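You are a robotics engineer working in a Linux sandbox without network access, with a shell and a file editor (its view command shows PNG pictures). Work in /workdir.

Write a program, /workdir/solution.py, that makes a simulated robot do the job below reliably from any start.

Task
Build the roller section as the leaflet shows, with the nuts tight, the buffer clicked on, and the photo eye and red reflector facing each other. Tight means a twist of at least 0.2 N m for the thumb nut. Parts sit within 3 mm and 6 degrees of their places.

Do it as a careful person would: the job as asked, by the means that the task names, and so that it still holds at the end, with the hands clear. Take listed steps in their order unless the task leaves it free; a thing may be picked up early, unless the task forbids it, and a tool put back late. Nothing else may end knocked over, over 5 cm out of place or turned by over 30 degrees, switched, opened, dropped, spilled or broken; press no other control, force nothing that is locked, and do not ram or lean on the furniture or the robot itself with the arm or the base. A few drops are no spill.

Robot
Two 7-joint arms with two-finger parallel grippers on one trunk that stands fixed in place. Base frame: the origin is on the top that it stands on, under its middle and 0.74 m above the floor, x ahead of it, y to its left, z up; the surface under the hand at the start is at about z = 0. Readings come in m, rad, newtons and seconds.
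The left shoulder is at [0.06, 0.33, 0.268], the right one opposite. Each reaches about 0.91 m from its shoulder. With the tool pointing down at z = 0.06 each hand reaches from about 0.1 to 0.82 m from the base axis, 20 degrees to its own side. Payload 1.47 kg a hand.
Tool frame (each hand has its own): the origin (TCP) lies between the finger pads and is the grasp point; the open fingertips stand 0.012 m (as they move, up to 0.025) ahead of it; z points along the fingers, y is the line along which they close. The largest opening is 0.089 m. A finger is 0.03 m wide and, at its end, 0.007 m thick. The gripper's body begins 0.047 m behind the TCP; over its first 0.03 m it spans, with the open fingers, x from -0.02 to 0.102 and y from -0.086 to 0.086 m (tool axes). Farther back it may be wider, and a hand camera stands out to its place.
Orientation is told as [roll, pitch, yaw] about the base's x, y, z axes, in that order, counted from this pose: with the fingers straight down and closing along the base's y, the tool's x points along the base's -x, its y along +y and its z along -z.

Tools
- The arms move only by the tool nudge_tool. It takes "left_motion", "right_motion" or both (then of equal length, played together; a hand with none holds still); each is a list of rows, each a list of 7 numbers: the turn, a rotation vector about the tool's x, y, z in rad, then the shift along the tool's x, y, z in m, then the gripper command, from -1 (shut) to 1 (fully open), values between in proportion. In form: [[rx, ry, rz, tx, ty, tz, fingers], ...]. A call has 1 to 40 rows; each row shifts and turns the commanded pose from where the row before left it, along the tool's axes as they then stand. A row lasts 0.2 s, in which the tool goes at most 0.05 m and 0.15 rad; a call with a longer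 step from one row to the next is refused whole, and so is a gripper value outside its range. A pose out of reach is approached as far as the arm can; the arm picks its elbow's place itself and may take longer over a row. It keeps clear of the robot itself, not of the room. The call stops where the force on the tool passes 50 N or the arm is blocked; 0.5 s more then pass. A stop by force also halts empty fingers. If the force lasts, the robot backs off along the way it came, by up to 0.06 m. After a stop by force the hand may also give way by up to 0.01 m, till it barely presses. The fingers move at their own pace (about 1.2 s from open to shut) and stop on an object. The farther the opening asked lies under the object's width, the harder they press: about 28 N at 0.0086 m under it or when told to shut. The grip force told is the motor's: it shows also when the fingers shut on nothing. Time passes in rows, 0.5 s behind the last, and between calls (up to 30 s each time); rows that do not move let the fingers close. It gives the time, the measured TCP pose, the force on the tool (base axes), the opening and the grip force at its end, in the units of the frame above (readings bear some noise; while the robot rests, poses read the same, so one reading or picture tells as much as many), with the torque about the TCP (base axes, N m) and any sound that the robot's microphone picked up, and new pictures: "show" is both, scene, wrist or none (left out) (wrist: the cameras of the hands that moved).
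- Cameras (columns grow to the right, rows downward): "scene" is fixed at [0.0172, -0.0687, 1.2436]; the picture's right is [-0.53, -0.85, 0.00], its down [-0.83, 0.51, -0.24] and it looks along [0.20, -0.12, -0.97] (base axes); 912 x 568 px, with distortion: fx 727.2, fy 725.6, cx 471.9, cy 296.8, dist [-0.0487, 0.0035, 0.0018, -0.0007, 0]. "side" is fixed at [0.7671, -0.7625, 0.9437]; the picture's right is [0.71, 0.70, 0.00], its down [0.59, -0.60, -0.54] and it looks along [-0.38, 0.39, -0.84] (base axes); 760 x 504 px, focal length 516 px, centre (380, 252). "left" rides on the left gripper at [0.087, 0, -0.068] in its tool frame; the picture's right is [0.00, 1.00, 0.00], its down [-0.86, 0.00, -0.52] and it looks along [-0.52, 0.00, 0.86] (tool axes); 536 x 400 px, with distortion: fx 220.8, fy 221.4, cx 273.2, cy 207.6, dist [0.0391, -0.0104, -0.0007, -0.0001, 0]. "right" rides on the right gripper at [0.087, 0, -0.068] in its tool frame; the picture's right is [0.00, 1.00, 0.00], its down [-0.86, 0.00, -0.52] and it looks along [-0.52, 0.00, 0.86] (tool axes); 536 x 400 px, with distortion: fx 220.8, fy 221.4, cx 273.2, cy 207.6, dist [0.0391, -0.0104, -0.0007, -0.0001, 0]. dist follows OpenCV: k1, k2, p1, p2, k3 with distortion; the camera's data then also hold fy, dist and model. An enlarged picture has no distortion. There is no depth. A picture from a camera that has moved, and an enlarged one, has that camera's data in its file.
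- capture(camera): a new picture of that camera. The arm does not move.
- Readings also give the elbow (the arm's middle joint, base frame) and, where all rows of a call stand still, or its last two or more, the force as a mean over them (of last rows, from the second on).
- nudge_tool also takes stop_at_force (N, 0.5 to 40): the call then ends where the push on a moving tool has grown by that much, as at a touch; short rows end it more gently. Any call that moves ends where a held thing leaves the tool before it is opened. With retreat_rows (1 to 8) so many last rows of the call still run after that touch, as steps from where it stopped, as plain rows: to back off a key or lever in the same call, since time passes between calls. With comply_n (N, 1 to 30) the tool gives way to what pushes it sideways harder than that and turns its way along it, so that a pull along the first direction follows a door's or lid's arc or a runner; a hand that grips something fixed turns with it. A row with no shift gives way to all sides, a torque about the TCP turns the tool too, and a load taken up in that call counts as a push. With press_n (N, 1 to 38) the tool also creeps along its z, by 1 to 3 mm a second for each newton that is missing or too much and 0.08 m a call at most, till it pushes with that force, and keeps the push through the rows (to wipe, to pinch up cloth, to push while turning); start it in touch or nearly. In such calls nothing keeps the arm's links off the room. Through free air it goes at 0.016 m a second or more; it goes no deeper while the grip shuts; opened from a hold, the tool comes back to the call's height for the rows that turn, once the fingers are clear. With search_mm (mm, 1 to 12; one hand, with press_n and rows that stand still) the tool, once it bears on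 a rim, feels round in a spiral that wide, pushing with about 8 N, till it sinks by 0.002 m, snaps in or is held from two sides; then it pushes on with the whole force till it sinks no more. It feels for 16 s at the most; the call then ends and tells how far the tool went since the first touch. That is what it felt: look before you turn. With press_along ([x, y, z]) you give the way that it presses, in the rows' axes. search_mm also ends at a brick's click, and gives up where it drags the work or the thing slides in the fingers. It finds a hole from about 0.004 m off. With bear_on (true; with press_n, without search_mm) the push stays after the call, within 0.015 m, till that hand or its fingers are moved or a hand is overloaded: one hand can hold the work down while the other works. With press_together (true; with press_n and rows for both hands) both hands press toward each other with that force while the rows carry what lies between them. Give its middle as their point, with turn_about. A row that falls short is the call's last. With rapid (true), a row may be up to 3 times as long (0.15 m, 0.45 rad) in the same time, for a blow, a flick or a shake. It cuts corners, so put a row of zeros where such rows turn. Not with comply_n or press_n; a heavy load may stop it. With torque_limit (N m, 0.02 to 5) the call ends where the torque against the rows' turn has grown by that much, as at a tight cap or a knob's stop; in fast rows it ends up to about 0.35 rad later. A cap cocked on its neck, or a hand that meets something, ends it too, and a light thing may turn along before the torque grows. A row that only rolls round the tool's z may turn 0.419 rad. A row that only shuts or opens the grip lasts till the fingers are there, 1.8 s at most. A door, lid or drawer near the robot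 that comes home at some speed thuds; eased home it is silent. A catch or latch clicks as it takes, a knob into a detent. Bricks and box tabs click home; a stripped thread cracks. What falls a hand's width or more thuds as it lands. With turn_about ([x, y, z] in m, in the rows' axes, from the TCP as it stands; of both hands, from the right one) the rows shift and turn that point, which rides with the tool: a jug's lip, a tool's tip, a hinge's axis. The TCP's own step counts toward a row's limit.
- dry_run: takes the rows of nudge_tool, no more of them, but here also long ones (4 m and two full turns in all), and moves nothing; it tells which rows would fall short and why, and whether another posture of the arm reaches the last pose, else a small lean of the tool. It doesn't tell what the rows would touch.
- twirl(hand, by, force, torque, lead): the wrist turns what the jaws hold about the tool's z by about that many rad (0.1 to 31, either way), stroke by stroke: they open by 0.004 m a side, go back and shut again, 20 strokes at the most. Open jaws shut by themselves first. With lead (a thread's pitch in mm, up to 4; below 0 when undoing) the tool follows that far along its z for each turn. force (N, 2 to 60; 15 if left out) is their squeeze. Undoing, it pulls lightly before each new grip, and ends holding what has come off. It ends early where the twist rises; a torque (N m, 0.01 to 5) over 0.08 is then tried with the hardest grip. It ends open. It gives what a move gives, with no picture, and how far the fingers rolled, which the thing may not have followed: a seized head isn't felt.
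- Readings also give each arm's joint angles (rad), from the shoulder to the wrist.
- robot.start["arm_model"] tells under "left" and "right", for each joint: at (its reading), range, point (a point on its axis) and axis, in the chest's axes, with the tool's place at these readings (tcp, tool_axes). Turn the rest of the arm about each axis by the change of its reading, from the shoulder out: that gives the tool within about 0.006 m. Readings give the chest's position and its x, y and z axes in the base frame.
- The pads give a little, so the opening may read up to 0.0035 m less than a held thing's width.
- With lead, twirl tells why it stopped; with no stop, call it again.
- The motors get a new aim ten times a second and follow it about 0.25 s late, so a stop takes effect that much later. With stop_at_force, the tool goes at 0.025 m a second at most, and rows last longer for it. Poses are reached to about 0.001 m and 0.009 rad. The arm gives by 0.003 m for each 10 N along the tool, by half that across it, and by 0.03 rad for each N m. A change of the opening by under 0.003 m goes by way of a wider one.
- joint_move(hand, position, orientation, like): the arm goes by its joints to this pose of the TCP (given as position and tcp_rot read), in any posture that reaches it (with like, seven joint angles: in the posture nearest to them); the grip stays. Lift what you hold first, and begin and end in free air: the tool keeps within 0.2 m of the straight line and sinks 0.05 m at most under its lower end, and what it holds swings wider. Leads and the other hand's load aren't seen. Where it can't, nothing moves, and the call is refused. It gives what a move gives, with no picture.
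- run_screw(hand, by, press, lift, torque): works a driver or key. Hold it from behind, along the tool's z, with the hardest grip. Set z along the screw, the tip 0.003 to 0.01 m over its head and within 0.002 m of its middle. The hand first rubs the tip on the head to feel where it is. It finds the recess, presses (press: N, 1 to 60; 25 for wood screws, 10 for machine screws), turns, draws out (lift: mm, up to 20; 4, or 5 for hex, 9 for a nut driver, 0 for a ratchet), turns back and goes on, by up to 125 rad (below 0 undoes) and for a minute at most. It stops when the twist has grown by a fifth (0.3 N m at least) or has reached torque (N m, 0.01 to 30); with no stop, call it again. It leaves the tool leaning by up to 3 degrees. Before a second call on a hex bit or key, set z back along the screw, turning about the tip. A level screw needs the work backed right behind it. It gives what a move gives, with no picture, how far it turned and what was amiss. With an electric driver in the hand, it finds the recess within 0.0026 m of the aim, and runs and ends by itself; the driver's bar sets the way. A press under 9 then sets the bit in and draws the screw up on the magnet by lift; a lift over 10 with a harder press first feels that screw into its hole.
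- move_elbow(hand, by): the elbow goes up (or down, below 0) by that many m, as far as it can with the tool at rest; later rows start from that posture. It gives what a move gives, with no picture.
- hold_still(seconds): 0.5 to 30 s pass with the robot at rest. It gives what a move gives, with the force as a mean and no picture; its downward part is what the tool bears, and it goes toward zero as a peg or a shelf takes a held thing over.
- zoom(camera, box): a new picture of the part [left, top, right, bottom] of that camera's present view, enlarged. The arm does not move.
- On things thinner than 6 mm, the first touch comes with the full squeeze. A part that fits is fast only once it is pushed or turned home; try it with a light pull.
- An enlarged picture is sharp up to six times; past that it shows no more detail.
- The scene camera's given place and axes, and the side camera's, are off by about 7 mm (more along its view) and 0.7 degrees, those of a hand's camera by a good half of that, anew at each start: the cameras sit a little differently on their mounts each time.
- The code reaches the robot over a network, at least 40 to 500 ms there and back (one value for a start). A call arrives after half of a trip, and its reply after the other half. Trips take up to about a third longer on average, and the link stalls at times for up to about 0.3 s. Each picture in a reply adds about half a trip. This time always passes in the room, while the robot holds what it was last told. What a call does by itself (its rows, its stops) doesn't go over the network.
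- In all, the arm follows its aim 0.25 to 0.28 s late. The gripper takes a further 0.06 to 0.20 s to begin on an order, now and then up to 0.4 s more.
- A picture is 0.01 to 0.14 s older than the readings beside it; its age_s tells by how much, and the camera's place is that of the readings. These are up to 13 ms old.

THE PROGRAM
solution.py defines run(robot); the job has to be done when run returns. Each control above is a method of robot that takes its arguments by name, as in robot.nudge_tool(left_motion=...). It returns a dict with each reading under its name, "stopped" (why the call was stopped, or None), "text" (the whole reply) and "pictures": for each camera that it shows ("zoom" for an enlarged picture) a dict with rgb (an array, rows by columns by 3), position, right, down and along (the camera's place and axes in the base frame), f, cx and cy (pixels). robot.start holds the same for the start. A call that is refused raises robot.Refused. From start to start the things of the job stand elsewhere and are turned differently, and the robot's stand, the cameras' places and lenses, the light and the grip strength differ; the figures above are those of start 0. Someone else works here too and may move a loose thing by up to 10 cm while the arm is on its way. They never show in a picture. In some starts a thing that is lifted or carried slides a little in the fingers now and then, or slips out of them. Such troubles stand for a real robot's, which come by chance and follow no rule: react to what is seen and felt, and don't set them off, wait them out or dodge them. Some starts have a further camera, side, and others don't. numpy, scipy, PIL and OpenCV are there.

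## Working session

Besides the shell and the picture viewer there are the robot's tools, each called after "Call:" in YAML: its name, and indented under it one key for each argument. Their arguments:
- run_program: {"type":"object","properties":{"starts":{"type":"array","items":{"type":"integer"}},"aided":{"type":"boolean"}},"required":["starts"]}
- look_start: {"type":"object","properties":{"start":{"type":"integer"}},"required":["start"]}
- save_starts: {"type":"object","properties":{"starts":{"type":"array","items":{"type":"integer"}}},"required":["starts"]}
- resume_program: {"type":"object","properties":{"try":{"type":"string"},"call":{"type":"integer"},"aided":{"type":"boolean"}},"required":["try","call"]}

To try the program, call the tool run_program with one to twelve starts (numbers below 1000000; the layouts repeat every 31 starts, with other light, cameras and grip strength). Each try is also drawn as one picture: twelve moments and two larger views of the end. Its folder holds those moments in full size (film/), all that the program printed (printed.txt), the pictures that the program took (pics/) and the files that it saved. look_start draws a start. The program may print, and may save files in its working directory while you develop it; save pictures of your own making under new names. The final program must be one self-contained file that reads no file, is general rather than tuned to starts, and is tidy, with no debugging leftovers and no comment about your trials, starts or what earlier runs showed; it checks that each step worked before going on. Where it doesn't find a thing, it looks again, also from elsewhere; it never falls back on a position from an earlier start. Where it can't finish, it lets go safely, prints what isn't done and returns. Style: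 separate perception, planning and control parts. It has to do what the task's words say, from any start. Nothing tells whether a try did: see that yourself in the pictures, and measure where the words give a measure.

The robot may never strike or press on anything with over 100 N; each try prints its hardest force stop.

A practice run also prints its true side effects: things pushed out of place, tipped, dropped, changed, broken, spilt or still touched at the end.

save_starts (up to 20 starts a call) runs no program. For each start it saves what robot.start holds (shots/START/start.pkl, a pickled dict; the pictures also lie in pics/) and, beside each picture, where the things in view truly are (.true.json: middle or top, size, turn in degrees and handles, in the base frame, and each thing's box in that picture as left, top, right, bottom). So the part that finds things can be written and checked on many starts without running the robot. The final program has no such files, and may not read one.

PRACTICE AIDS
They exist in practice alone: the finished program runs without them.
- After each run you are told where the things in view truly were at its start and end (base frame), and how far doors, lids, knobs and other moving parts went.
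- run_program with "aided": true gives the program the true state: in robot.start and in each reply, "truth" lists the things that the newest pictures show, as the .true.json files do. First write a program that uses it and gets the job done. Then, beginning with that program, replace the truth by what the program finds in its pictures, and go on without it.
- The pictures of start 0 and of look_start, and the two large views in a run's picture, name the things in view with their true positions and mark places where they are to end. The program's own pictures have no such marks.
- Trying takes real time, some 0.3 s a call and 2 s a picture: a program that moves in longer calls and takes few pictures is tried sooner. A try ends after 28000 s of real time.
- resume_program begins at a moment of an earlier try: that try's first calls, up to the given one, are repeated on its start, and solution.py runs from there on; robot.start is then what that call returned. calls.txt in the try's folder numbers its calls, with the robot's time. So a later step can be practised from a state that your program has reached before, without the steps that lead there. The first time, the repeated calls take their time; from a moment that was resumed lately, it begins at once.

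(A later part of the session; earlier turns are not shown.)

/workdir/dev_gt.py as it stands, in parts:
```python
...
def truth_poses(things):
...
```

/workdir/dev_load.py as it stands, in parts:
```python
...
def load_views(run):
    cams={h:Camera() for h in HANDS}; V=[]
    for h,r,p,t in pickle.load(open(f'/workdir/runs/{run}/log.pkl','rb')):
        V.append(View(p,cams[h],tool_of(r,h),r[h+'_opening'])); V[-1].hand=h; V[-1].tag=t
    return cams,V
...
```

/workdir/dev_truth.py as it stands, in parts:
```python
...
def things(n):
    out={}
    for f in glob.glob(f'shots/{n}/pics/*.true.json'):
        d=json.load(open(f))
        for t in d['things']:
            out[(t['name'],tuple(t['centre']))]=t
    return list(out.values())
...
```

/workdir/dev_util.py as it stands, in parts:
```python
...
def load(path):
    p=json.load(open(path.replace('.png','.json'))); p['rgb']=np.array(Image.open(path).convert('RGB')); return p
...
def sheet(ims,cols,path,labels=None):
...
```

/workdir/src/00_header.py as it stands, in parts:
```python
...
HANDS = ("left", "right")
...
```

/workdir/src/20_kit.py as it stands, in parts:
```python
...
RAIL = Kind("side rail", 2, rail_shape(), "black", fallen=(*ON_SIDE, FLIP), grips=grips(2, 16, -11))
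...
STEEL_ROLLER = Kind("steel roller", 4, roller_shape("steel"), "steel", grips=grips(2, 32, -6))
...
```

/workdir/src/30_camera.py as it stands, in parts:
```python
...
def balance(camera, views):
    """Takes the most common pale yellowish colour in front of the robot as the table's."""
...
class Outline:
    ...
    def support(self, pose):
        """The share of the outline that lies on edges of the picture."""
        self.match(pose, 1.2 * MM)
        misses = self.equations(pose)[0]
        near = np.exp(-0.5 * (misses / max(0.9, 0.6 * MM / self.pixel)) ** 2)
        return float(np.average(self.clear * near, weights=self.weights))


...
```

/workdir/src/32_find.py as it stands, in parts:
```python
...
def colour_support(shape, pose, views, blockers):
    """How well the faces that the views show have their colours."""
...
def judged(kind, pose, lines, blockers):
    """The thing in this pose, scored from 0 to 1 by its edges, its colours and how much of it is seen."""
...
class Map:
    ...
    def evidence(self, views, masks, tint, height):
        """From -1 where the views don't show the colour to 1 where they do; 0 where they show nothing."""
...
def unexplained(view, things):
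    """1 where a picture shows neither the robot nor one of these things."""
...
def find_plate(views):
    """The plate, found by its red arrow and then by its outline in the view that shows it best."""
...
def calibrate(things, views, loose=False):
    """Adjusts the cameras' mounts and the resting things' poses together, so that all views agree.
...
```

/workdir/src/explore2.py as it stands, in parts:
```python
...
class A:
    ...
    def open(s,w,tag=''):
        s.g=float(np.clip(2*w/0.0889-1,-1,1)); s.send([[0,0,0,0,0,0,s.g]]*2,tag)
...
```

```bash
cd /workdir && cat dev_load.py dev_gt.py dev_truth.py dev_util.py /tmp/f.py /tmp/s.py src/explore2.py; cat solution.py | tail -80
```

```text
import glob,pickle,time,sys
for f in sorted(glob.glob('/workdir/src/[0-9]*.py')): exec(compile(open(f).read(),f,'exec'))
exec(open('/workdir/dev_gt.py').read())
from dev_util import sheet
import dev_truth
np.set_printoptions(precision=2,suppress=True,linewidth=200)
def tool_of(r,h): return pose_of(r[h+'_position'],Rotation.from_euler('xyz',r[h+'_tcp_rot']).as_matrix())@FINGERS_DOWN
def load_views(run):
    cams={h:Camera() for h in HANDS}; V=[]
    for h,r,p,t in pickle.load(open(f'/workdir/runs/{run}/log.pkl','rb')):
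        V.append(View(p,cams[h],tool_of(r,h),r[h+'_opening'])); V[-1].hand=h; V[-1].tag=t
    return cams,V
def drawn(v,things,k=1):
    im=cv2.resize(v.rgb,None,fx=k,fy=k,interpolation=cv2.INTER_CUBIC)
    for t in things:
        o=Outline(v,t.kind.shape,t.pose,[b for b in things if b is not t],most=600)
        if len(o.points):
            for p in o.project(t.pose)[0]: cv2.circle(im,tuple(np.round((p+0.5)*k-0.5).astype(int)),1 if k>1 else 0,(255,0,255),-1)
    return im
# truth -> (kind, pose); needs the kit in the namespace
def truth_poses(things):
    out=[]
    for t in things:
        c=np.array(t['centre']); y=np.radians(t['yaw']); n=t['name']
        k={'conveyor bed plate':PLATE,'slotted side rail':RAIL,'guide bar':BAR,'steel roller':STEEL_ROLLER,'red rubber roller':RED_ROLLER,'end stop':STOP,'post sleeve':SLEEVE,'photo eye':EYE,'reflector':REFLECTOR}.get(n)
        if k is None: continue
        if k is PLATE: c[2]=0
        if k in(STOP,EYE): y+=np.pi/2
        if k is REFLECTOR: y-=np.pi/2
        P=flat_pose(c[0],c[1],y,c[2])
        if k in(EYE,REFLECTOR): P=P@shift(-k.shape.middle[0])
        out.append((k,P))
    return out
import json,sys,glob
def things(n):
    out={}
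    for f in glob.glob(f'shots/{n}/pics/*.true.json'):
        d=json.load(open(f))
        for t in d['things']:
            out[(t['name'],tuple(t['centre']))]=t
    return list(out.values())
if __name__=='__main__':
    for n in sys.argv[1:]:
        print('start',n)
        for t in sorted(things(n),key=lambda t:t['name']):
            print('  ',t['name'],t['centre'],t['size'],t['yaw'],t['tilt'],{k:v for k,v in t.items() if k not in('name','centre','size','yaw','tilt','box','foot_top_z')})
import json,pickle,numpy as np,cv2
from PIL import Image
def load(path):
    p=json.load(open(path.replace('.png','.json'))); p['rgb']=np.array(Image.open(path).convert('RGB')); return p
def project(p,P):
    P=np.asarray(P,float); d=P-np.array(p['position'])
    x=d@np.array(p['right']); y=d@np.array(p['down']); z=d@np.array(p['along'])
    z=np.maximum(z,1e-4)
    x=x/z;y=y/z
    if p.get('dist') is not None:
        k1,k2,p1,p2,k3=p['dist']; r2=np.minimum(x*x+y*y,3.0); g=1+k1*r2+k2*r2*r2+k3*r2**3
        x,y=x*g+2*p1*x*y+p2*(r2+2*x*x),y*g+p1*(r2+2*y*y)+2*p2*x*y
    return np.stack([p['f']*x+p['cx'],p.get('fy',p['f'])*y+p['cy']],-1)
def warp(p,origin,eu,ev,w,h,res):
    u,v=np.meshgrid(np.arange(w),np.arange(h))
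    P=np.asarray(origin)+u[...,None]*res*np.asarray(eu)+v[...,None]*res*np.asarray(ev)
    m=project(p,P).astype(np.float32)
    return cv2.remap(p['rgb'],m[...,0],m[...,1],cv2.INTER_CUBIC)
def top(p,x0,x1,y0,y1,z,res):
    return warp(p,[x1,y1,z],[0,-1,0],[-1,0,0],int((y1-y0)/res),int((x1-x0)/res),res)
def sheet(ims,cols,path,labels=None):
    H=max(i.shape[0] for i in ims);W=max(i.shape[1] for i in ims)
    rows=(len(ims)+cols-1)//cols
    o=np.zeros((rows*H,cols*W,3),np.uint8)
    for k,i in enumerate(ims):
        if i.ndim==2: i=np.dstack([i]*3)
        i=np.ascontiguousarray(i).astype(np.uint8)
        if labels: cv2.putText(i,str(labels[k]),(3,16),cv2.FONT_HERSHEY_SIMPLEX,0.55,(0,255,255),2)
        o[(k//cols)*H:(k//cols)*H+i.shape[0],(k%cols)*W:(k%cols)*W+i.shape[1]]=i
    Image.fromarray(o).save(path)
exec(open('dev_load.py').read())
def err(t,G):
    c=[(gap(t.pose@s,g)[0]+0.01*gap(t.pose@s,g)[1],gap(t.pose@s,g)) for k,g in G if k is t.kind for s in t.kind.symmetries]
    return '' if not c else '%.1f/%.0f'%(min(c)[1][0]*1000,np.degrees(min(c)[1][1]))
for s in map(int,sys.argv[1:]):
    cams,V=load_views(f'013_start{s}'); t0=time.time(); G=truth_poses(dev_truth.things(s))
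    for h in HANDS: balance(cams[h],[v for v in V if v.hand==h])
    p=find_plate(V); print(s,'plate',round(p.score,2),err(p,G),round(time.time()-t0,1),end=' ')
    calibrate([p],V,True); print(err(p,G),round(time.time()-t0,1),[((inverse(CAMERA_MOUNT)@c.mount)[:3,3]*1000,rotation_vector(inverse(CAMERA_MOUNT)@c.mount)*1000,c.skew*221) for c in cams.values()])
    l=find_leaflet(V,p); print('  leaflet',l and (round(l.score,2),l.pose[:2,3],round(yaw_of(l.pose),2),(l.pose-p.pose)[:2,3]),round(time.time()-t0,1))
    T=[p]+([l] if l else []); out=''
    for k in PARTS[:4]+(RACK,)+PARTS[4:]:
        f=find_parts(k,V,T,k.count,level=0.003 if 'roller' in k.name and k is not RACK else 0); T+=f
        out+=f' | {k.name.split()[-1]} '+' '.join('%.2f:%s'%(t.score,err(t,G)) for t in f)+(' MISSING' if len(f)<k.count else '')
    print('  ',out,round(time.time()-t0,1))
    sheet([drawn(v,T) for v in V],3,f'pics/s{s}.png')
import pickle,sys
from dev_util import sheet
ims=[];lab=[]
for r in sys.argv[1:]:
    for e in pickle.load(open(f'runs/{r}/log.pkl','rb')): ims.append(e[2]['rgb']);lab.append(e[3])
sheet(ims[-12:],3,'pics/s.png',lab[-12:])
import pickle
R0=np.diag([-1.,1,-1,1])
def down(x,y,z,yaw,pitch=0.,roll=0.): return flat_pose(x,y,yaw,z)@turn(y=pitch)@turn(x=roll)@R0
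MOUNT=pose_of([0.087,0,-0.0677],Rotation.from_matrix(np.column_stack([[0,1,0],[-0.856,0,-0.517],[-0.517,0,0.856]])).as_matrix())
LOG=[]
class A:
    def __init__(s,robot,h,shared):
        s.r=robot; s.h=h; s.sh=shared; s.aim=s.pose; s.g=2*s.rd('opening')/0.0889-1 if s.rd('grasp_force')<5 else -1; s.g=min(s.g,1)
    def rd(s,k): return s.sh['last'][s.h+'_'+k]
    @property
    def pose(s): return pose_of(s.rd('position'),Rotation.from_euler('xyz',s.rd('tcp_rot')).as_matrix())@R0
    def rows(s,a,b,step=0.045,ang=0.14):
        rv=rotation_vector(inverse(a)@b); n=int(max(1,np.ceil(gap(a,b)[0]/step),np.ceil(np.linalg.norm(rv)/ang)))
        out=[];R=a[:3,:3]
        for i in range(n):
            out.append([float(v) for v in [*(rv/n),*(R.T@(b[:3,3]-a[:3,3])/n),s.g]]); R=R@Rotation.from_rotvec(rv/n).as_matrix()
        return out
    def send(s,rows,tag='',**kw):
        while len(rows)>40: s.sh['last']=s.r.nudge_tool(**{s.h+'_motion':rows[:40]},**kw); rows=rows[40:]
        s.sh['last']=s.r.nudge_tool(**{s.h+'_motion':rows},**kw)
        if tag or s.sh['last']['stopped']: s.show(tag)
    def go(s,*poses,still=1,step=0.045,tag='',**kw):
        rows=[]
        for p in poses: rows+=s.rows(s.aim,p,step); s.aim=p
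        s.send(rows+[[0,0,0,0,0,0,s.g]]*still,tag,**kw)
        if s.sh['last']['stopped'] or gap(s.aim,s.pose)[0]>0.004 or 'press_n' in kw:
            if not s.sh['last']['stopped'] and 'press_n' not in kw: print('short',gap(s.aim,s.pose))
            s.aim=s.pose
    def exact(s,p,tol=0.0005,tag=''):
        s.go(p,still=2)
        for i in range(4):
            d,a=gap(s.pose,p)
            if np.linalg.norm((s.pose-p)[:2,3])<tol and a<0.008: break
            s.go(s.aim@inverse(s.pose)@p,still=2)
        print(tag,'exact',i,np.round((s.pose-p)[:3,3]*1000,1),np.round(rotation_vector(s.pose@inverse(p))*1000))
    def by(s,z,**kw): s.go(shift(z=z)@s.aim,**kw)
    def open(s,w,tag=''):
        s.g=float(np.clip(2*w/0.0889-1,-1,1)); s.send([[0,0,0,0,0,0,s.g]]*2,tag)
    def show(s,tag=''):
        l=s.sh['last']; h=s.h
        extra=[x for x in l['text'].split('\n') if not x.startswith(('left','right','chest','t:'))]
        print(tag,h[0],'t',l['t'],l[h+'_position'],l[h+'_tcp_rot'],'F',l[h+'_ft_force'],'T',l[h+'_torque'],'op',l[h+'_opening'],l[h+'_grasp_force'],' | '.join(extra)[:400])
    def zoom(s,P,k,tag=''):
        d=moved(inverse(s.pose@MOUNT),np.array(P,float)); W,H=536,400
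        u=273.2+220.8*d[0]/d[2];v=207.6+221.4*d[1]/d[2]; w=W/k/2;hh=H/k/2
        u=np.clip(u,w,W-w);v=np.clip(v,hh,H-hh)
        z=s.r.zoom(camera=s.h,box=[int(u-w),int(v-hh),int(u+w),int(v+hh)])
        LOG.append((s.h,{k:v for k,v in s.sh['last'].items() if k!='pictures'},z['pictures']['zoom'],tag))
        pickle.dump(LOG,open('log.pkl','wb'))
PL=flat_pose(0.4205,-0.0484,np.radians(-84)-0.0075); PY=yaw_of(PL); D=np.radians
def at(u,v,z,yaw,**kw):
    p=moved(PL,np.array([u,v,z])*MM); return down(*p,PY+yaw,**kw)
def pick(a,x,y,z,yaw,w,high=0.17,tag=''):
    a.g=2*w/0.0889-1
    a.go(down(x,y,high,yaw)); a.exact(down(x,y,z+0.05,yaw),0.001); a.by(-0.05,tag='at '+tag); a.open(0,'grip '+tag); a.by(high-z,still=3,tag='up '+tag)
def arms(robot):
    sh={'last':robot.start}; return A(robot,'left',sh),A(robot,'right',sh)
def brief(a,tag):
    p=inverse(PL)@a.pose; l=a.sh['last']
    extra=[x for x in l['text'].split('\n') if not x.startswith(('left','right','chest','t:','stops so'))]
    print('  ',tag,'t',l['t'],np.round(p[:3,3]*1000,1),'yaw',round(wrapped(yaw_of(p)-np.pi),3),'F',np.round(PL[:3,:3].T@a.rd('ft_force')),'T',np.round(PL[:3,:3].T@a.rd('torque'),2),'op',a.rd('opening'),'|'.join(extra).replace("the force on the tool changed by as much as was asked; the commanded pose now lies on the row's line, as far along as the tool got",'touch')[:400])
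def insert(a,u,v,yaw,z0,z1,tag,force=8):
    a.go(at(u,v,max(170,z0+30),yaw)); a.exact(at(u,v,z0,yaw)); a.zoom(a.pose[:3,3]-[0,0,0.02],2,tag)
    for j in range(3):
        a.go(shift(z=z1*MM-0.002-a.aim[2,3])@a.aim,step=0.01,stop_at_force=force); brief(a,tag+' down')
        if a.pose[2,3]<z1*MM+0.003: break
        a.sh['last']=a.r.nudge_tool(**{a.h+'_motion':[[0,0,0,0,0,0,-1]]*2},press_n=8,search_mm=4); a.aim=a.pose; brief(a,'search')
        if a.pose[2,3]<z1*MM+0.003: break
    def rows(s,a,b,step=0.045,ang=0.14):
        rv=rotation_vector(inverse(a)@b); n=int(max(1,np.ceil(gap(a,b)[0]/step),np.ceil(np.linalg.norm(rv)/ang)))
        out=[];R=a[:3,:3]
        for i in range(n):
            out.append([float(v) for v in [*(rv/n),*(R.T@(b[:3,3]-a[:3,3])/n),s.g]]); R=R@Rotation.from_rotvec(rv/n).as_matrix()
        return out
    def send(s,rows,tag='',**kw):
        while len(rows)>40: s.sh['last']=s.r.nudge_tool(**{s.h+'_motion':rows[:40]},**kw); rows=rows[40:]
        s.sh['last']=s.r.nudge_tool(**{s.h+'_motion':rows},**kw)
        if tag or s.sh['last']['stopped']: s.show(tag)
    def go(s,*poses,still=1,step=0.045,tag='',**kw):
        rows=[]
        for p in poses: rows+=s.rows(s.aim,p,step); s.aim=p
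        s.send(rows+[[0,0,0,0,0,0,s.g]]*still,tag,**kw)
        if s.sh['last']['stopped'] or gap(s.aim,s.pose)[0]>0.004 or 'press_n' in kw:
            if not s.sh['last']['stopped'] and 'press_n' not in kw: print('short',gap(s.aim,s.pose))
            s.aim=s.pose
    def exact(s,p,tol=0.0005,tag=''):
        s.go(p,still=2)
        for i in range(4):
            d,a=gap(s.pose,p)
            if np.linalg.norm((s.pose-p)[:2,3])<tol and a<0.008: break
            s.go(s.aim@inverse(s.pose)@p,still=2)
        print(tag,'exact',i,np.round((s.pose-p)[:3,3]*1000,1),np.round(rotation_vector(s.pose@inverse(p))*1000))
    def by(s,z,**kw): s.go(shift(z=z)@s.aim,**kw)
    def open(s,w,tag=''):
        s.g=float(np.clip(2*w/0.0889-1,-1,1)); s.send([[0,0,0,0,0,0,s.g]]*2,tag)
    def show(s,tag=''):
        l=s.sh['last']; h=s.h
        extra=[x for x in l['text'].split('\n') if not x.startswith(('left','right','chest','t:'))]
        print(tag,h[0],'t',l['t'],l[h+'_position'],l[h+'_tcp_rot'],'F',l[h+'_ft_force'],'T',l[h+'_torque'],'op',l[h+'_opening'],l[h+'_grasp_force'],' | '.join(extra)[:400])
    def zoom(s,P,k,tag=''):
        d=moved(inverse(s.pose@MOUNT),np.array(P,float)); W,H=536,400
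        u=273.2+220.8*d[0]/d[2];v=207.6+221.4*d[1]/d[2]; w=W/k/2;hh=H/k/2
        u=np.clip(u,w,W-w);v=np.clip(v,hh,H-hh)
        z=s.r.zoom(camera=s.h,box=[int(u-w),int(v-hh),int(u+w),int(v+hh)])
        LOG.append((s.h,{k:v for k,v in s.sh['last'].items() if k!='pictures'},z['pictures']['zoom'],tag))
        pickle.dump(LOG,open('log.pkl','wb'))
PL=flat_pose(0.4205,-0.0484,np.radians(-84)-0.0075); PY=yaw_of(PL); D=np.radians
def at(u,v,z,yaw,**kw):
    p=moved(PL,np.array([u,v,z])*MM); return down(*p,PY+yaw,**kw)
def pick(a,x,y,z,yaw,w,high=0.17,tag=''):
    a.g=2*w/0.0889-1
    a.go(down(x,y,high,yaw)); a.exact(down(x,y,z+0.05,yaw),0.001); a.by(-0.05,tag='at '+tag); a.open(0,'grip '+tag); a.by(high-z,still=3,tag='up '+tag)
def arms(robot):
    sh={'last':robot.start}; return A(robot,'left',sh),A(robot,'right',sh)
def brief(a,tag):
    p=inverse(PL)@a.pose; l=a.sh['last']
    extra=[x for x in l['text'].split('\n') if not x.startswith(('left','right','chest','t:','stops so'))]
    print('  ',tag,'t',l['t'],np.round(p[:3,3]*1000,1),'yaw',round(wrapped(yaw_of(p)-np.pi),3),'F',np.round(PL[:3,:3].T@a.rd('ft_force')),'T',np.round(PL[:3,:3].T@a.rd('torque'),2),'op',a.rd('opening'),'|'.join(extra).replace("the force on the tool changed by as much as was asked; the commanded pose now lies on the row's line, as far along as the tool got",'touch')[:400])
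def insert(a,u,v,yaw,z0,z1,tag,force=8):
    a.go(at(u,v,max(170,z0+30),yaw)); a.exact(at(u,v,z0,yaw)); a.zoom(a.pose[:3,3]-[0,0,0.02],2,tag)
    for j in range(3):
        a.go(shift(z=z1*MM-0.002-a.aim[2,3])@a.aim,step=0.01,stop_at_force=force); brief(a,tag+' down')
        if a.pose[2,3]<z1*MM+0.003: break
        a.sh['last']=a.r.nudge_tool(**{a.h+'_motion':[[0,0,0,0,0,0,-1]]*2},press_n=8,search_mm=4); a.aim=a.pose; brief(a,'search')
        if a.pose[2,3]<z1*MM+0.003: break
BASE={'left':np.array([0.06,0.33]),'right':np.array([0.06,-0.33])}
def polar(a,p=None):
    p=a.aim if p is None else p; s=1 if a.h=='left' else -1
    d=p[:2,3]-BASE[a.h]; az=np.arctan2(d[1],d[0]); return np.array([np.hypot(*d),az,p[2,3],wrapped(yaw_of(p@R0)-az-np.pi)])
def frompolar(a,q): return down(*(BASE[a.h]+q[0]*np.array([np.cos(q[1]),np.sin(q[1])])),q[2],q[1]+np.pi+q[3])
def swing(a,q):
    p=polar(a); d=np.array(q)-p
    n=int(np.ceil(max(np.linalg.norm([d[0],d[1]*max(p[0],q[0]),d[2]])/0.047,abs(d[1]+d[3])/0.14,1)))
    a.go(*[frompolar(a,p+d*(i+1)/n) for i in range(n)],step=0.05,still=1)
def snap(a,tag,box=(119,0,417,222)):
    z=a.r.zoom(camera=a.h,box=list(box))
    LOG.append((a.h,{k:v for k,v in a.sh['last'].items() if k not in('pictures','truth')},z['pictures']['zoom'],tag))
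def run(robot):
    L,R=arms(robot)
    swing(R,[0.35,D(-80),0.36,0.8])
    for a,s in ((L,1),(R,-1)):
        ring=[(0.5,-45),(0.5,5),(0.5,55),(0.27,70),(0.27,0),(0.27,-65)]
        if a is R: ring=[(0.27,70),(0.5,55),(0.5,5),(0.5,-45),(0.27,-65),(0.27,0)]
        for r,az in ring:
            swing(a,[r,D(az)*s,0.36,0]); snap(a,'survey')
            print(a.h,r,az,np.round(polar(a,a.pose),2),a.rd('joint angles'))
        if a is L: swing(L,[0.35,D(80),0.36,0])
    pickle.dump(LOG,open('log.pkl','wb'))
```

View /workdir/pics/s3.png

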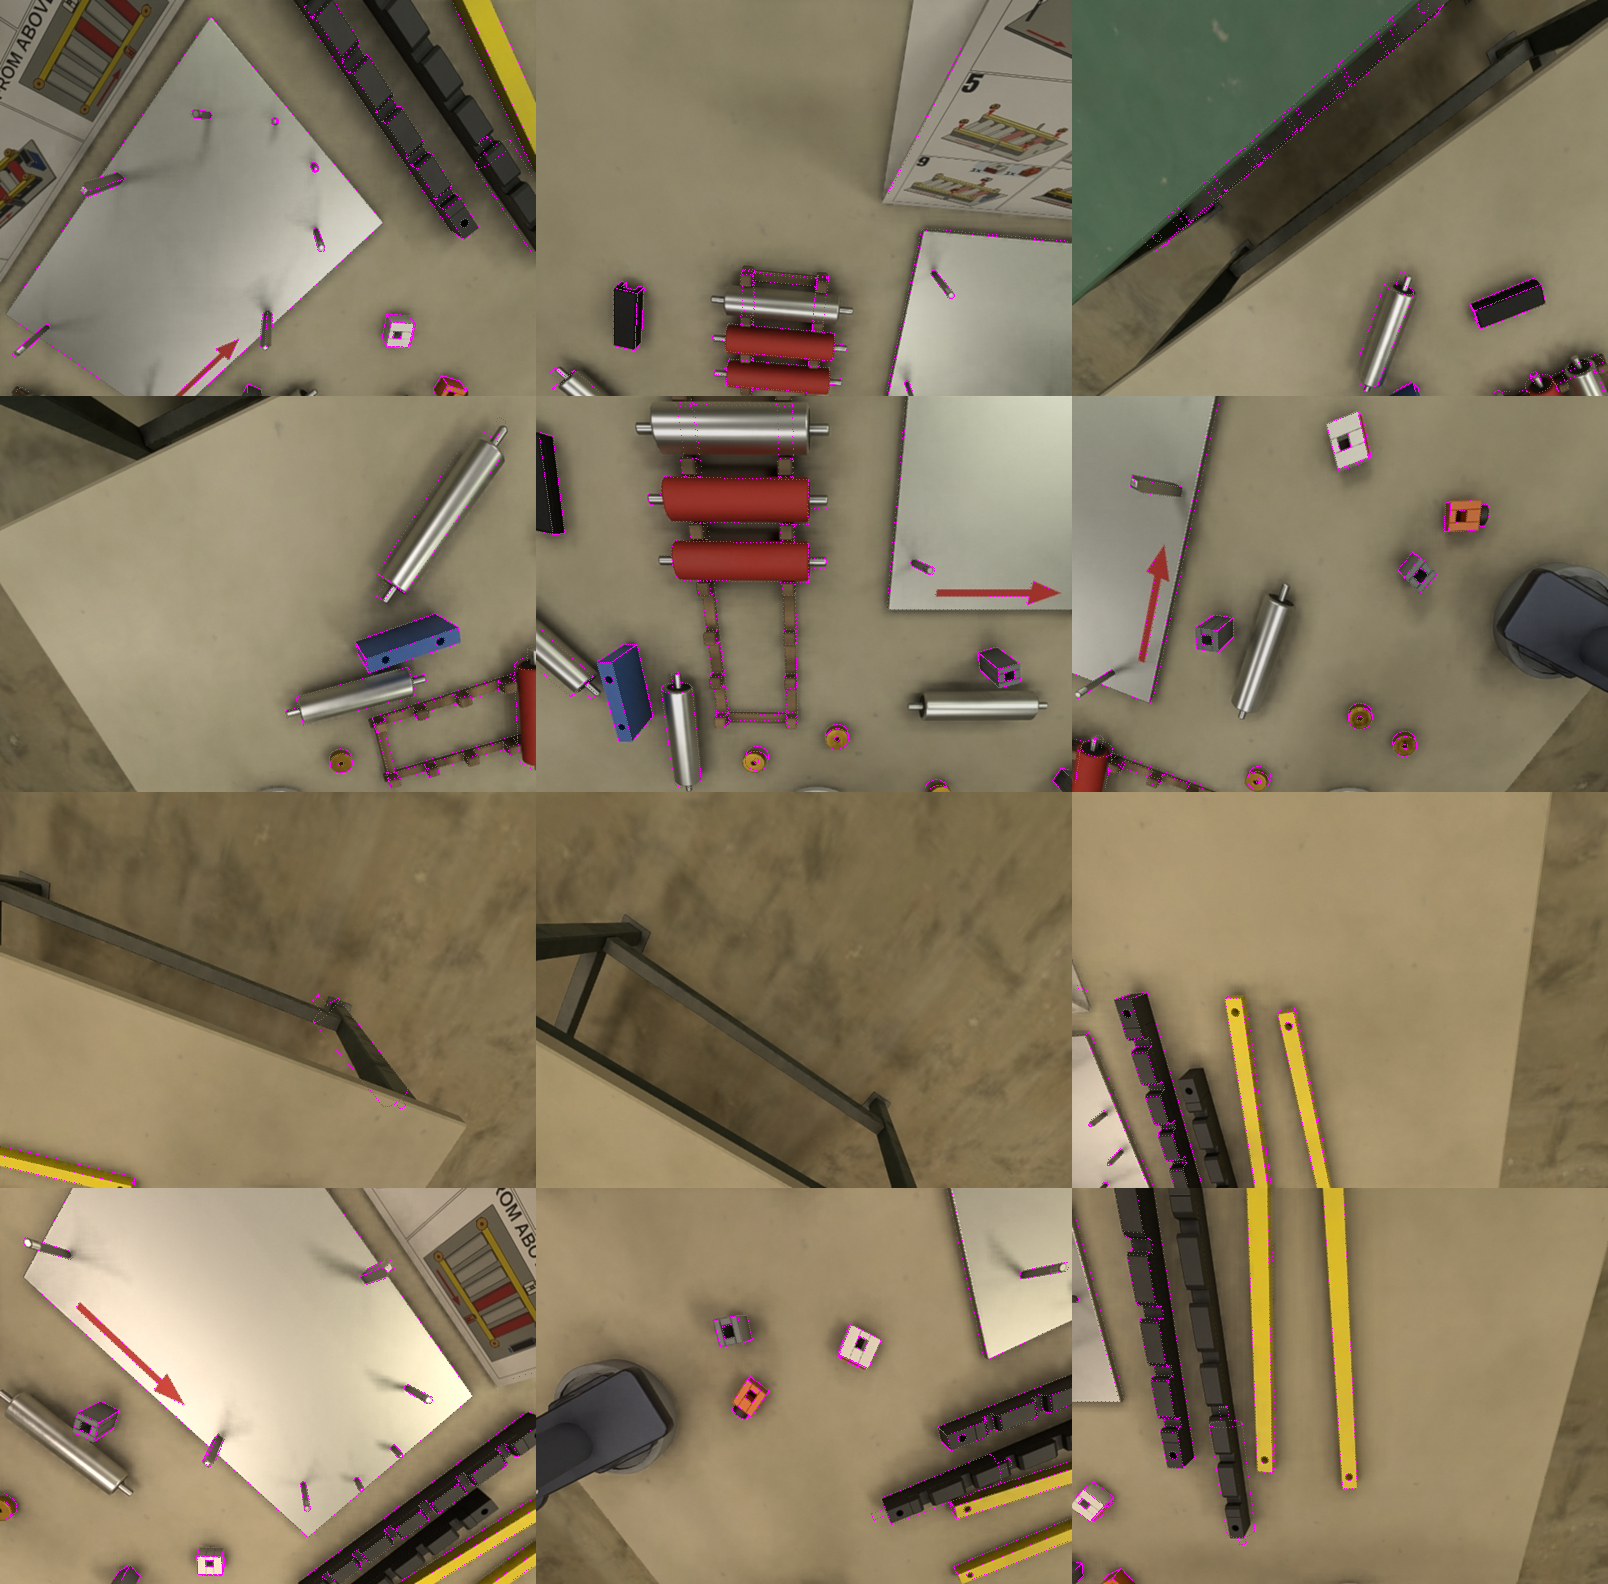

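View /workdir/start0/pics/000_scene.png

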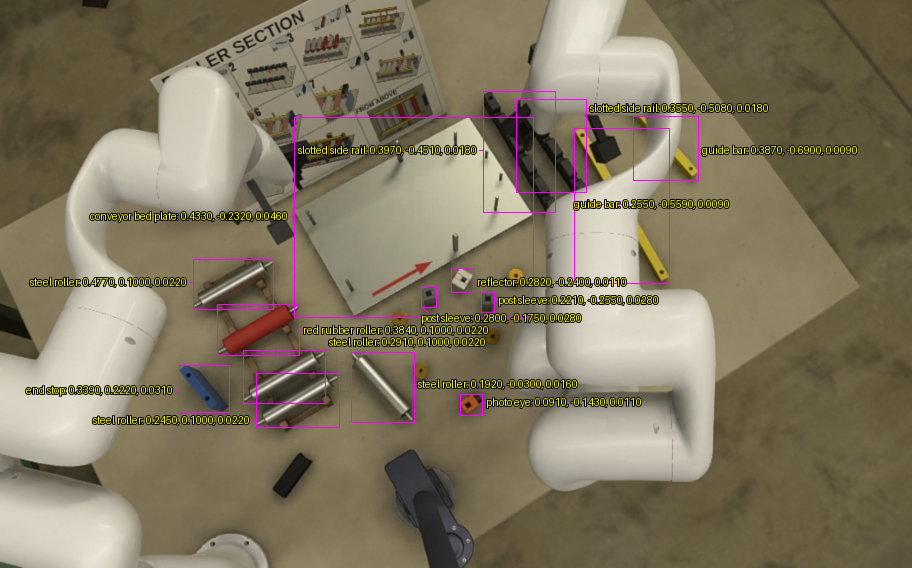

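```bash
cd /workdir && cat > /tmp/g.py <<'E'
exec(open('dev_load.py').read())
ims=[]
for s in map(int,sys.argv[1:]):
    cams,V=load_views(f'013_start{s}'); t0=time.time(); G=truth_poses(dev_truth.things(s))
    for h in HANDS: balance(cams[h],[v for v in V if v.hand==h])
    p=find_plate(V); calibrate([p],V,True)
    out=''
    for k,g in G:
        if k in (STEEL_ROLLER,RAIL):
            pose,lines=fit(k.shape,g,V,[p])
            out+=' | %s %.2f e%s c%.2f sh%s'%(k.name[:3],judged(k,pose,lines,[p]).score,np.array([l.support(pose) for l in lines]),colour_support(k.shape,pose,[l.view for l in lines],[p]),np.array([l.share for l in lines]))
    print(s,out.replace(' | ','\n   '))
    masks=[unexplained(v,[p]) for v in V]
    row=[]
    for tint,h in (('steel',0.018),('table',0.0)):
        e=WHOLE_TABLE.evidence(V,masks,tint,h); ims.append(np.ascontiguousarray(((e.T[::-1,::-1]+1)*127)))
sheet(ims,2,'pics/s.png')
E
./py /tmp/g.py 3 1 4 7
```

```text
3 
   sid 0.73 e[0.7  0.77 0.73] c0.99 sh[0.81 0.71 0.69]
   sid 0.77 e[0.74 0.8  0.76] c0.99 sh[0.91 0.66 0.62]
   ste 0.59 e[0.66 0.42 0.72] c0.68 sh[1.   1.   0.94]
   ste 0.58 e[0.58 0.63 0.55] c0.73 sh[1.   1.   0.53]
   ste 0.63 e[0.63 0.72 0.55] c0.71 sh[1.   1.   0.48]
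   ste 0.70 e[0.72 0.67] c0.80 sh[1.   0.95]
1 
   sid 0.76 e[0.71 0.8  0.78] c0.99 sh[0.94 0.81 0.21]
   sid 0.73 e[0.68 0.79 0.67] c0.99 sh[0.8  0.55 0.25]
   ste 0.57 e[0.59 0.52 0.56] c0.80 sh[1.   0.67 0.42]
   ste 0.64 e[0.35 0.71] c0.83 sh[1. 1.]
   ste 0.60 e[0.61 0.65 0.61] c0.72 sh[1.   0.67 0.58]
   ste 0.62 e[0.75 0.43 0.48] c0.69 sh[1.   0.49 0.47]
4 
   sid 0.78 e[0.83 0.81 0.56] c0.98 sh[0.78 0.57 0.51]
   sid 0.75 e[0.75 0.78 0.72] c0.99 sh[0.8  0.57 0.51]
   ste 0.65 e[0.66 0.66 0.46] c0.91 sh[1.   0.7  0.33]
   ste 0.60 e[0.63 0.6  0.5 ] c0.84 sh[1.   0.96 0.5 ]
   ste 0.64 e[0.72 0.7  0.36] c0.70 sh[1.   1.   0.46]
   ste 0.67 e[0.75 0.57 0.54] c0.98 sh[1.   0.8  0.43]
7 
   sid 0.74 e[0.8  0.69 0.67] c0.98 sh[1.   0.93 0.74]
   sid 0.75 e[0.73 0.8  0.71] c0.99 sh[0.95 0.8  0.67]
   ste 0.66 e[0.46 0.76 0.46] c0.87 sh[1.   0.88 0.24]
   ste 0.53 e[0.6  0.43 0.42] c0.87 sh[1.   1.   0.49]
   ste 0.68 e[0.79 0.3  0.57] c0.73 sh[1.   0.86 0.64]
   ste 0.55 e[0.52 0.58 0.5 ] c0.97 sh[1.   1.   0.39]
```

View /workdir/pics/s.png

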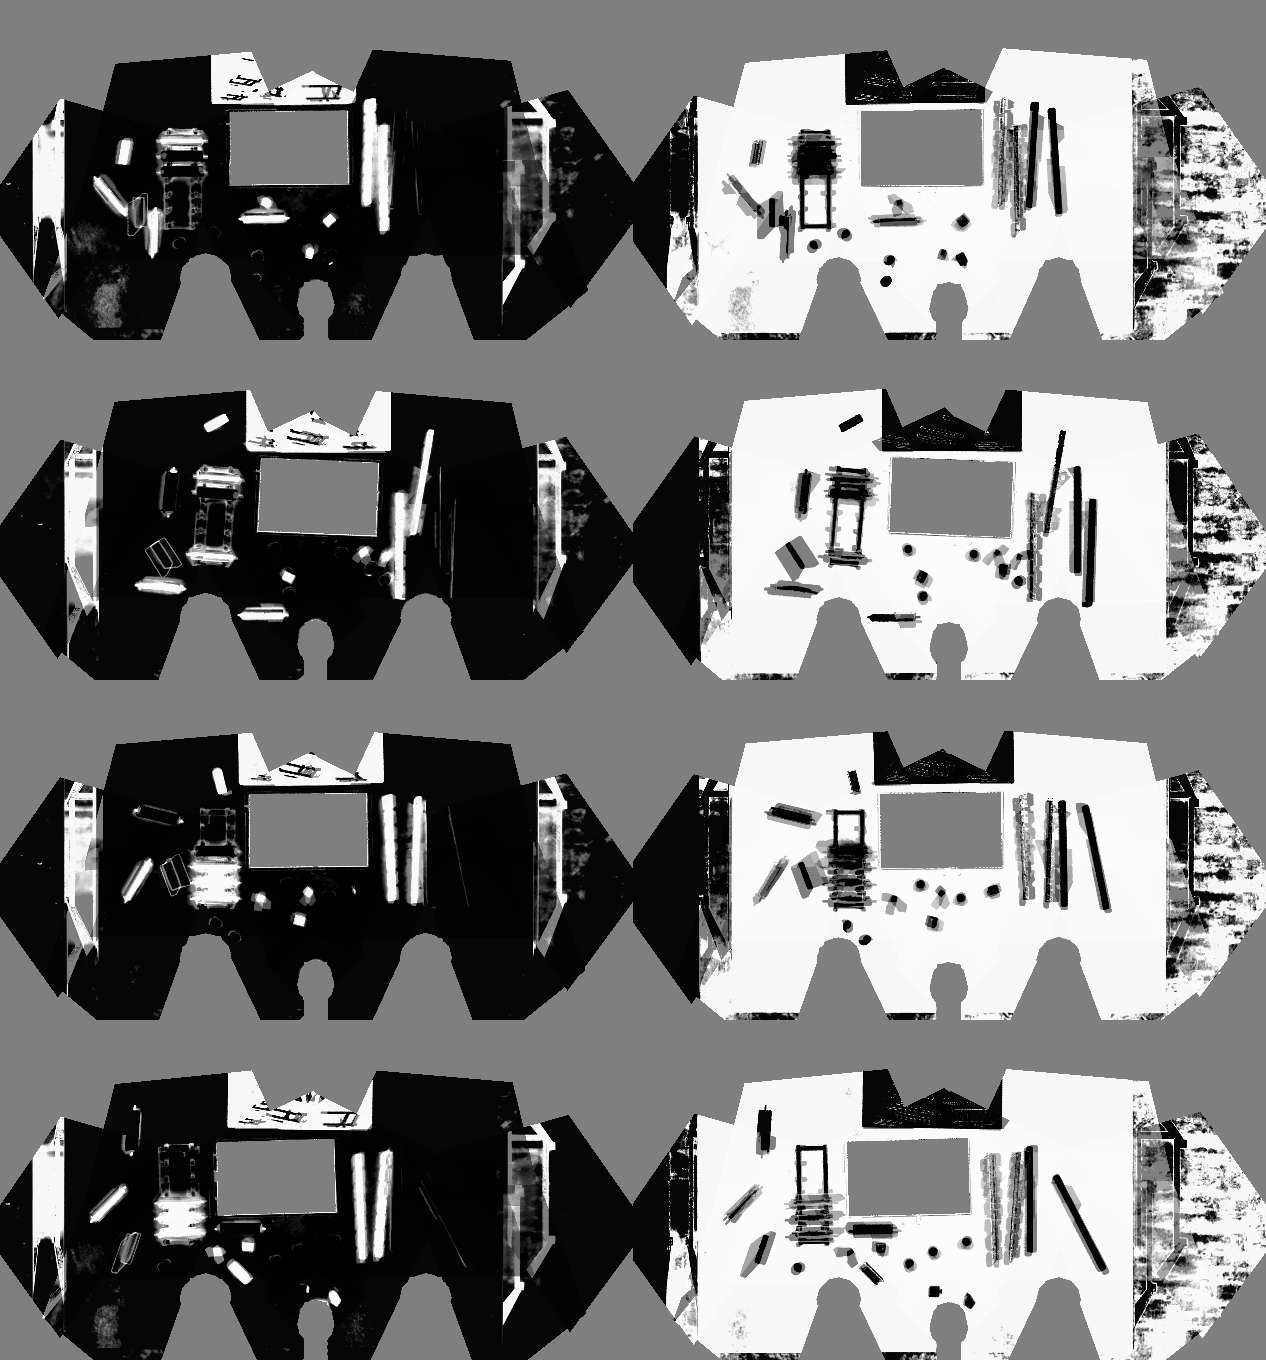

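```bash
cd /workdir && df -h . | tail -1; du -sh runs; ls runs/013_start3 runs/013_start3/pics | head -30; cat runs/013_start3/pics/*zoom.json | head -c 700; echo; head -5 runs/013_start3/calls.txt | cut -c1-200; cat runs/013_start3/printed.txt | cut -c1-200 | head -30; ./py - <<'E'
import pickle,numpy as np
np.set_printoptions(precision=3,suppress=True)
s=pickle.load(open('shots/0/start.pkl','rb'))
print([k for k in s])
for h in ('left','right'):
    m=s['arm_model'][h]
    T=np.array(m['tcp']);A=np.array(m['tool_axes'])
    for j in m['joints']: print(h,j['range'],np.array(j['point']),np.array(j['axis']),A@(np.array(j['point'])-T))
E
grep -h -i "dry\|short" runs/00[3-9]*/printed.txt runs/01[0-2]*/printed.txt | cut -c1-420 | awk 'NR%12==1' | head -12
```

```text
/dev/vda        252G  1.9G   80G   3% /
283M	runs
runs/013_start3:
calls.txt
film
film.png
log.pkl
pics
printed.txt
solution.py

runs/013_start3/pics:
000_left.json
000_left.png
000_right.json
000_right.png
000_scene.json
000_scene.png
000_side.json
000_side.png
005_zoom.json
005_zoom.png
007_zoom.json
007_zoom.png
010_zoom.json
010_zoom.png
012_zoom.json
012_zoom.png
015_zoom.json
015_zoom.png
017_zoom.json
017_zoom.png
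{"position": [0.4755, -0.0854, 0.428], "right": [-0.7084, -0.7058, 0.0006], "down": [-0.6047, 0.6074, 0.5151], "along": [-0.364, 0.3645, -0.8571], "f": 403.4, "cx": 277.0, "cy": 368.7, "age_s": 0.026}{"position": [0.6461, 0.3802, 0.4262], "right": [0.084, -0.9965, 0.0027], "down": [-0.853, -0.0705, 0.517], "along": [-0.515, -0.0458, -0.8559], "f": 403.4, "cx": 277.0, "cy": 368.7, "age_s": 0.016}{"position": [0.3983, 0.8114, 0.4265], "right": [0.8177, -0.5757, 0.0015], "down": [-0.4928, -0.6987, 0.5186], "along": [-0.2975, -0.4247, -0.855], "f": 403.4, "cx": 277.0, "cy": 368.7, "age_s": 0.04}{"position": [0.1813, 0.6663, 0.4298], "right": [0.9391, -0.3435, 0.0014], "down": [-0.2948, -0.804, 0
1 6.3 s nudge_tool
2 12.9 s nudge_tool
3 12.9 s zoom
4 15.7 s nudge_tool
5 15.8 s zoom
left 0.5 -45 [ 0.5  -0.79  0.36 -0.  ] [-0.209, 0.169, 1.105, 1.56, -0.152, 1.503, 0.112]
left 0.5 5 [ 0.5   0.08  0.36 -0.  ] [-0.66, 0.099, 0.613, 1.569, -0.056, 1.491, 0.04]
left 0.5 55 [ 0.5   0.96  0.36 -0.  ] [-1.063, 0.087, 0.11, 1.564, -0.009, 1.492, 0.003]
left 0.27 70 [ 0.27  1.23  0.36 -0.01] [-1.185, -0.696, -0.03, 2.253, -0.017, 1.583, 0.012]
left 0.27 0 [ 0.27  0.01  0.36 -0.01] [-0.611, -0.771, 0.367, 2.244, 0.25, 1.634, -0.326]
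left 0.27 -65 [ 0.27 -1.14  0.36  0.  ] [-0.021, -0.998, 0.604, 2.217, 0.513, 1.801, -0.672]
right 0.27 70 [ 0.27 -1.22  0.36 -0.01] [-0.86, -0.723, -0.222, 2.251, -0.147, 1.6, 0.19]
right 0.5 55 [ 0.5  -0.95  0.36 -0.01] [-0.703, 0.089, -0.269, 1.56, 0.026, 1.496, -0.012]
right 0.5 5 [ 0.5  -0.09  0.36 -0.  ] [-0.218, 0.084, 0.141, 1.559, -0.012, 1.501, 0.012]
right 0.5 -45 [0.5  0.78 0.36 0.  ] [0.269, 0.099, 0.552, 1.552, -0.054, 1.508, 0.038]
right 0.27 -65 [0.27 1.14 0.36 0.  ] [0.438, -0.791, 0.421, 2.239, 0.297, 1.646, -0.374]
right 0.27 0 [0.27 0.   0.36 0.  ] [-0.096, -0.703, 0.061, 2.257, 0.038, 1.587, -0.051]
['stopped', 'text', 't', 'left_position', 'left_tcp_rot', 'left_ft_force', 'left_torque', 'left_opening', 'left_grasp_force', 'left_joint angles', 'left_elbow', 'right_position', 'right_tcp_rot', 'right_ft_force', 'right_torque', 'right_opening', 'right_grasp_force', 'right_joint angles', 'right_elbow', 'chest position', 'chest axes', 'pictures', 'arm_model']
left hand would fall short: row 1 (row 1: joint 7 at its end (1 is at the shoulder); short by 0.262 m and 0.0 rad; no clear posture reaches the last pose from here) dict_keys(['stopped', 'text', 'left hand would fall short', 'truth', 'pictures'])
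short (0.00473476937291036, 0.005665522840616003)Traceback (most recent call last):
  File "<stdin>", line 8, in <module>
KeyError: 'joints'
```

```bash
cd /workdir && ./py - <<'E'
import pickle,numpy as np
np.set_printoptions(precision=3,suppress=True)
s=pickle.load(open('shots/0/start.pkl','rb'))
for h in ('left','right'):
    m=s['arm_model'][h]
    print({k:v for k,v in m.items()})
    T=np.array(m['tcp']);A=np.array(m['tool_axes'])
    for p in m['point']: print(A@(np.array(p)-T))
import glob
for f in sorted(glob.glob('shots/*/start.pkl'),key=lambda f:int(f.split('/')[1]))[:40:3]:
    s=pickle.load(open(f,'rb')); print(f,[(s[h+'_position'],s[h+'_tcp_rot'],s[h+'_joint angles'][6]) for h in ('left','right')], s['chest position'])
E
cat runs/013_start3/pics/005_zoom.json; tail -5 runs/013_start3/printed.txt | cut -c1-300
```

```text
{'at': [0.55432, 0.21694, 0.20403, 1.57394, -0.04468, 1.35525, -2.37836], 'range': [[-3.05433, 3.05433], [-2.02458, 2.05949], [-3.05433, 3.05433], [-0.05236, 3.15905], [-3.05433, 3.05433], [-1.65806, 3.10669], [-3.05433, 3.05433]], 'point': [[0.06, 0.33, 0.0], [0.06, 0.33, 0.0], [0.1136, 0.2968, 0.2862], [0.1507, 0.2613, 0.2751], [0.4068, 0.0211, 0.2775], [0.4068, 0.0211, 0.2775], [0.4618, -0.0314, 0.1805]], 'axis': [[0.0, 0.0, -1.0], [0.5263, 0.8503, 0.0], [-0.183, 0.1133, -0.9766], [0.6837, 0.7285, -0.0436], [-0.7059, 0.6753, 0.2138], [0.6913, 0.7226, 0.0], [0.0, 0.0001, 1.0]], 'slides': [False, False, False, False, False, False, False], 'tcp': [0.4618, -0.0314, 0.0307], 'tool_axes': [[-1.0, 0.0, 0.0], [0.0, 1.0, -0.0001], [0.0, -0.0001, -1.0]]}
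[0.402 0.361 0.031]
[0.402 0.361 0.031]
[ 0.348  0.328 -0.256]
[ 0.311  0.293 -0.244]
[ 0.055  0.052 -0.247]
[ 0.055  0.052 -0.247]
[ 0.   -0.   -0.15]
{'at': [-0.8313, -0.72326, 0.34104, 2.24327, 0.22305, 1.59174, 2.57541], 'range': [[-3.05433, 3.05433], [-2.02458, 2.05949], [-3.05433, 3.05433], [-0.05236, 3.15905], [-3.05433, 3.05433], [-1.65806, 3.10669], [-3.05433, 3.05433]], 'point': [[0.06, -0.33, 0.0], [0.06, -0.33, 0.0], [-0.0707, -0.1867, 0.2197], [-0.0327, -0.2023, 0.2524], [0.2641, -0.3708, 0.3351], [0.2641, -0.3708, 0.3351], [0.3282, -0.4116, 0.2381]], 'axis': [[0.0, 0.0, 1.0], [0.7388, 0.674, 0.0], [-0.446, 0.4889, 0.7497], [0.5273, 0.8204, -0.2213], [0.8436, -0.5366, 0.0209], [0.5367, 0.8438, -0.0002], [-0.0002, -0.0001, -1.0]], 'slides': [False, False, False, False, False, False, False], 'tcp': [0.3282, -0.4116, 0.0883], 'tool_axes': [[-1.0, 0.0002, 0.0002], [0.0002, 1.0, -0.0001], [-0.0002, -0.0001, -1.0]]}
[0.268 0.082 0.088]
[0.268 0.082 0.088]
[ 0.399  0.225 -0.131]
[ 0.361  0.209 -0.164]
[ 0.064  0.041 -0.247]
[ 0.064  0.041 -0.247]
[ 0.   -0.   -0.15]
shots/0/start.pkl [([0.462, -0.0315, 0.2985], [0.0, 0.0, 0.0], -2.379), ([0.328, -0.4115, 0.3562], [0.0, 0.0, 0.0], 2.576)] [-0.0, -0.0001, 0.268]
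shots/3/start.pkl [([0.4177, 0.4863, 0.2777], [0.0, 0.0, 0.0], 2.552), ([0.4623, -0.0156, 0.353], [0.0, 0.0, 0.0], -2.457)] [-0.0, 0.0, 0.268]
shots/6/start.pkl [([0.3858, 0.506, 0.37], [0.0, 0.0, 0.0], 2.457), ([0.4624, 0.0189, 0.325], [0.0, 0.0, 0.0], -2.409)] [0.0001, -0.0001, 0.268]
shots/9/start.pkl [([0.4486, 0.2741, 0.322], [0.0, 0.0, 0.0], -2.674), ([0.3651, -0.1411, 0.3649], [0.0, 0.0, 0.0], -2.443)] [-0.0, 0.0001, 0.2681]
shots/12/start.pkl [([0.3902, -0.0346, 0.3033], [0.0, 0.0, 0.0], -2.304), ([0.3568, -0.5322, 0.3385], [0.0, 0.0, 0.0], 2.428)] [0.0001, -0.0001, 0.2678]
shots/15/start.pkl [([0.3191, -0.0283, 0.376], [0.0, 0.0, 0.0], -2.215), ([0.4197, -0.3899, 0.2988], [0.0, 0.0, 0.0], 2.662)] [-0.0, 0.0001, 0.2679]
shots/18/start.pkl [([0.3926, 0.2448, 0.3276], [0.0, 0.0, 0.0], -2.758), ([0.37, -0.129, 0.3732], [0.0, 0.0, 0.0], -2.442)] [-0.0, -0.0002, 0.268]
shots/21/start.pkl [([0.3763, 0.1097, 0.367], [0.0, 0.0, 0.0], -2.517), ([0.3986, -0.2351, 0.2916], [0.0, 0.0, -0.002], -2.407)] [-0.0001, -0.0001, 0.268]
shots/24/start.pkl [([0.4121, 0.2108, 0.3122], [0.0, -0.002, 0.0], -2.372), ([0.3771, -0.106, 0.3304], [0.0, 0.0, 0.0], -2.475)] [-0.0, -0.0002, 0.2678]
shots/27/start.pkl [([0.0686, 0.7302, 0.3117], [0.0, 0.0, 0.0], 1.599), ([0.3911, 0.0205, 0.3611], [0.0, 0.0, 0.0], -2.327)] [-0.0001, 0.0, 0.268]
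shots/30/start.pkl [([0.4627, -0.012, 0.2893], [0.0, 0.0, 0.0], -2.4), ([0.4155, -0.4012, 0.372], [0.0, 0.0, 0.0], 2.637)] [0.0, -0.0001, 0.2678]
{"position": [0.4755, -0.0854, 0.428], "right": [-0.7084, -0.7058, 0.0006], "down": [-0.6047, 0.6074, 0.5151], "along": [-0.364, 0.3645, -0.8571], "f": 403.4, "cx": 277.0, "cy": 368.7, "age_s": 0.026}right 0.5 55 [ 0.5  -0.95  0.36 -0.01] [-0.703, 0.089, -0.269, 1.56, 0.026, 1.496, -0.012]
right 0.5 5 [ 0.5  -0.09  0.36 -0.  ] [-0.218, 0.084, 0.141, 1.559, -0.012, 1.501, 0.012]
right 0.5 -45 [0.5  0.78 0.36 0.  ] [0.269, 0.099, 0.552, 1.552, -0.054, 1.508, 0.038]
right 0.27 -65 [0.27 1.14 0.36 0.  ] [0.438, -0.791, 0.421, 2.239, 0.297, 1.646, -0.374]
right 0.27 0 [0.27 0.   0.36 0.  ] [-0.096, -0.703, 0.061, 2.257, 0.038, 1.587, -0.051]
```

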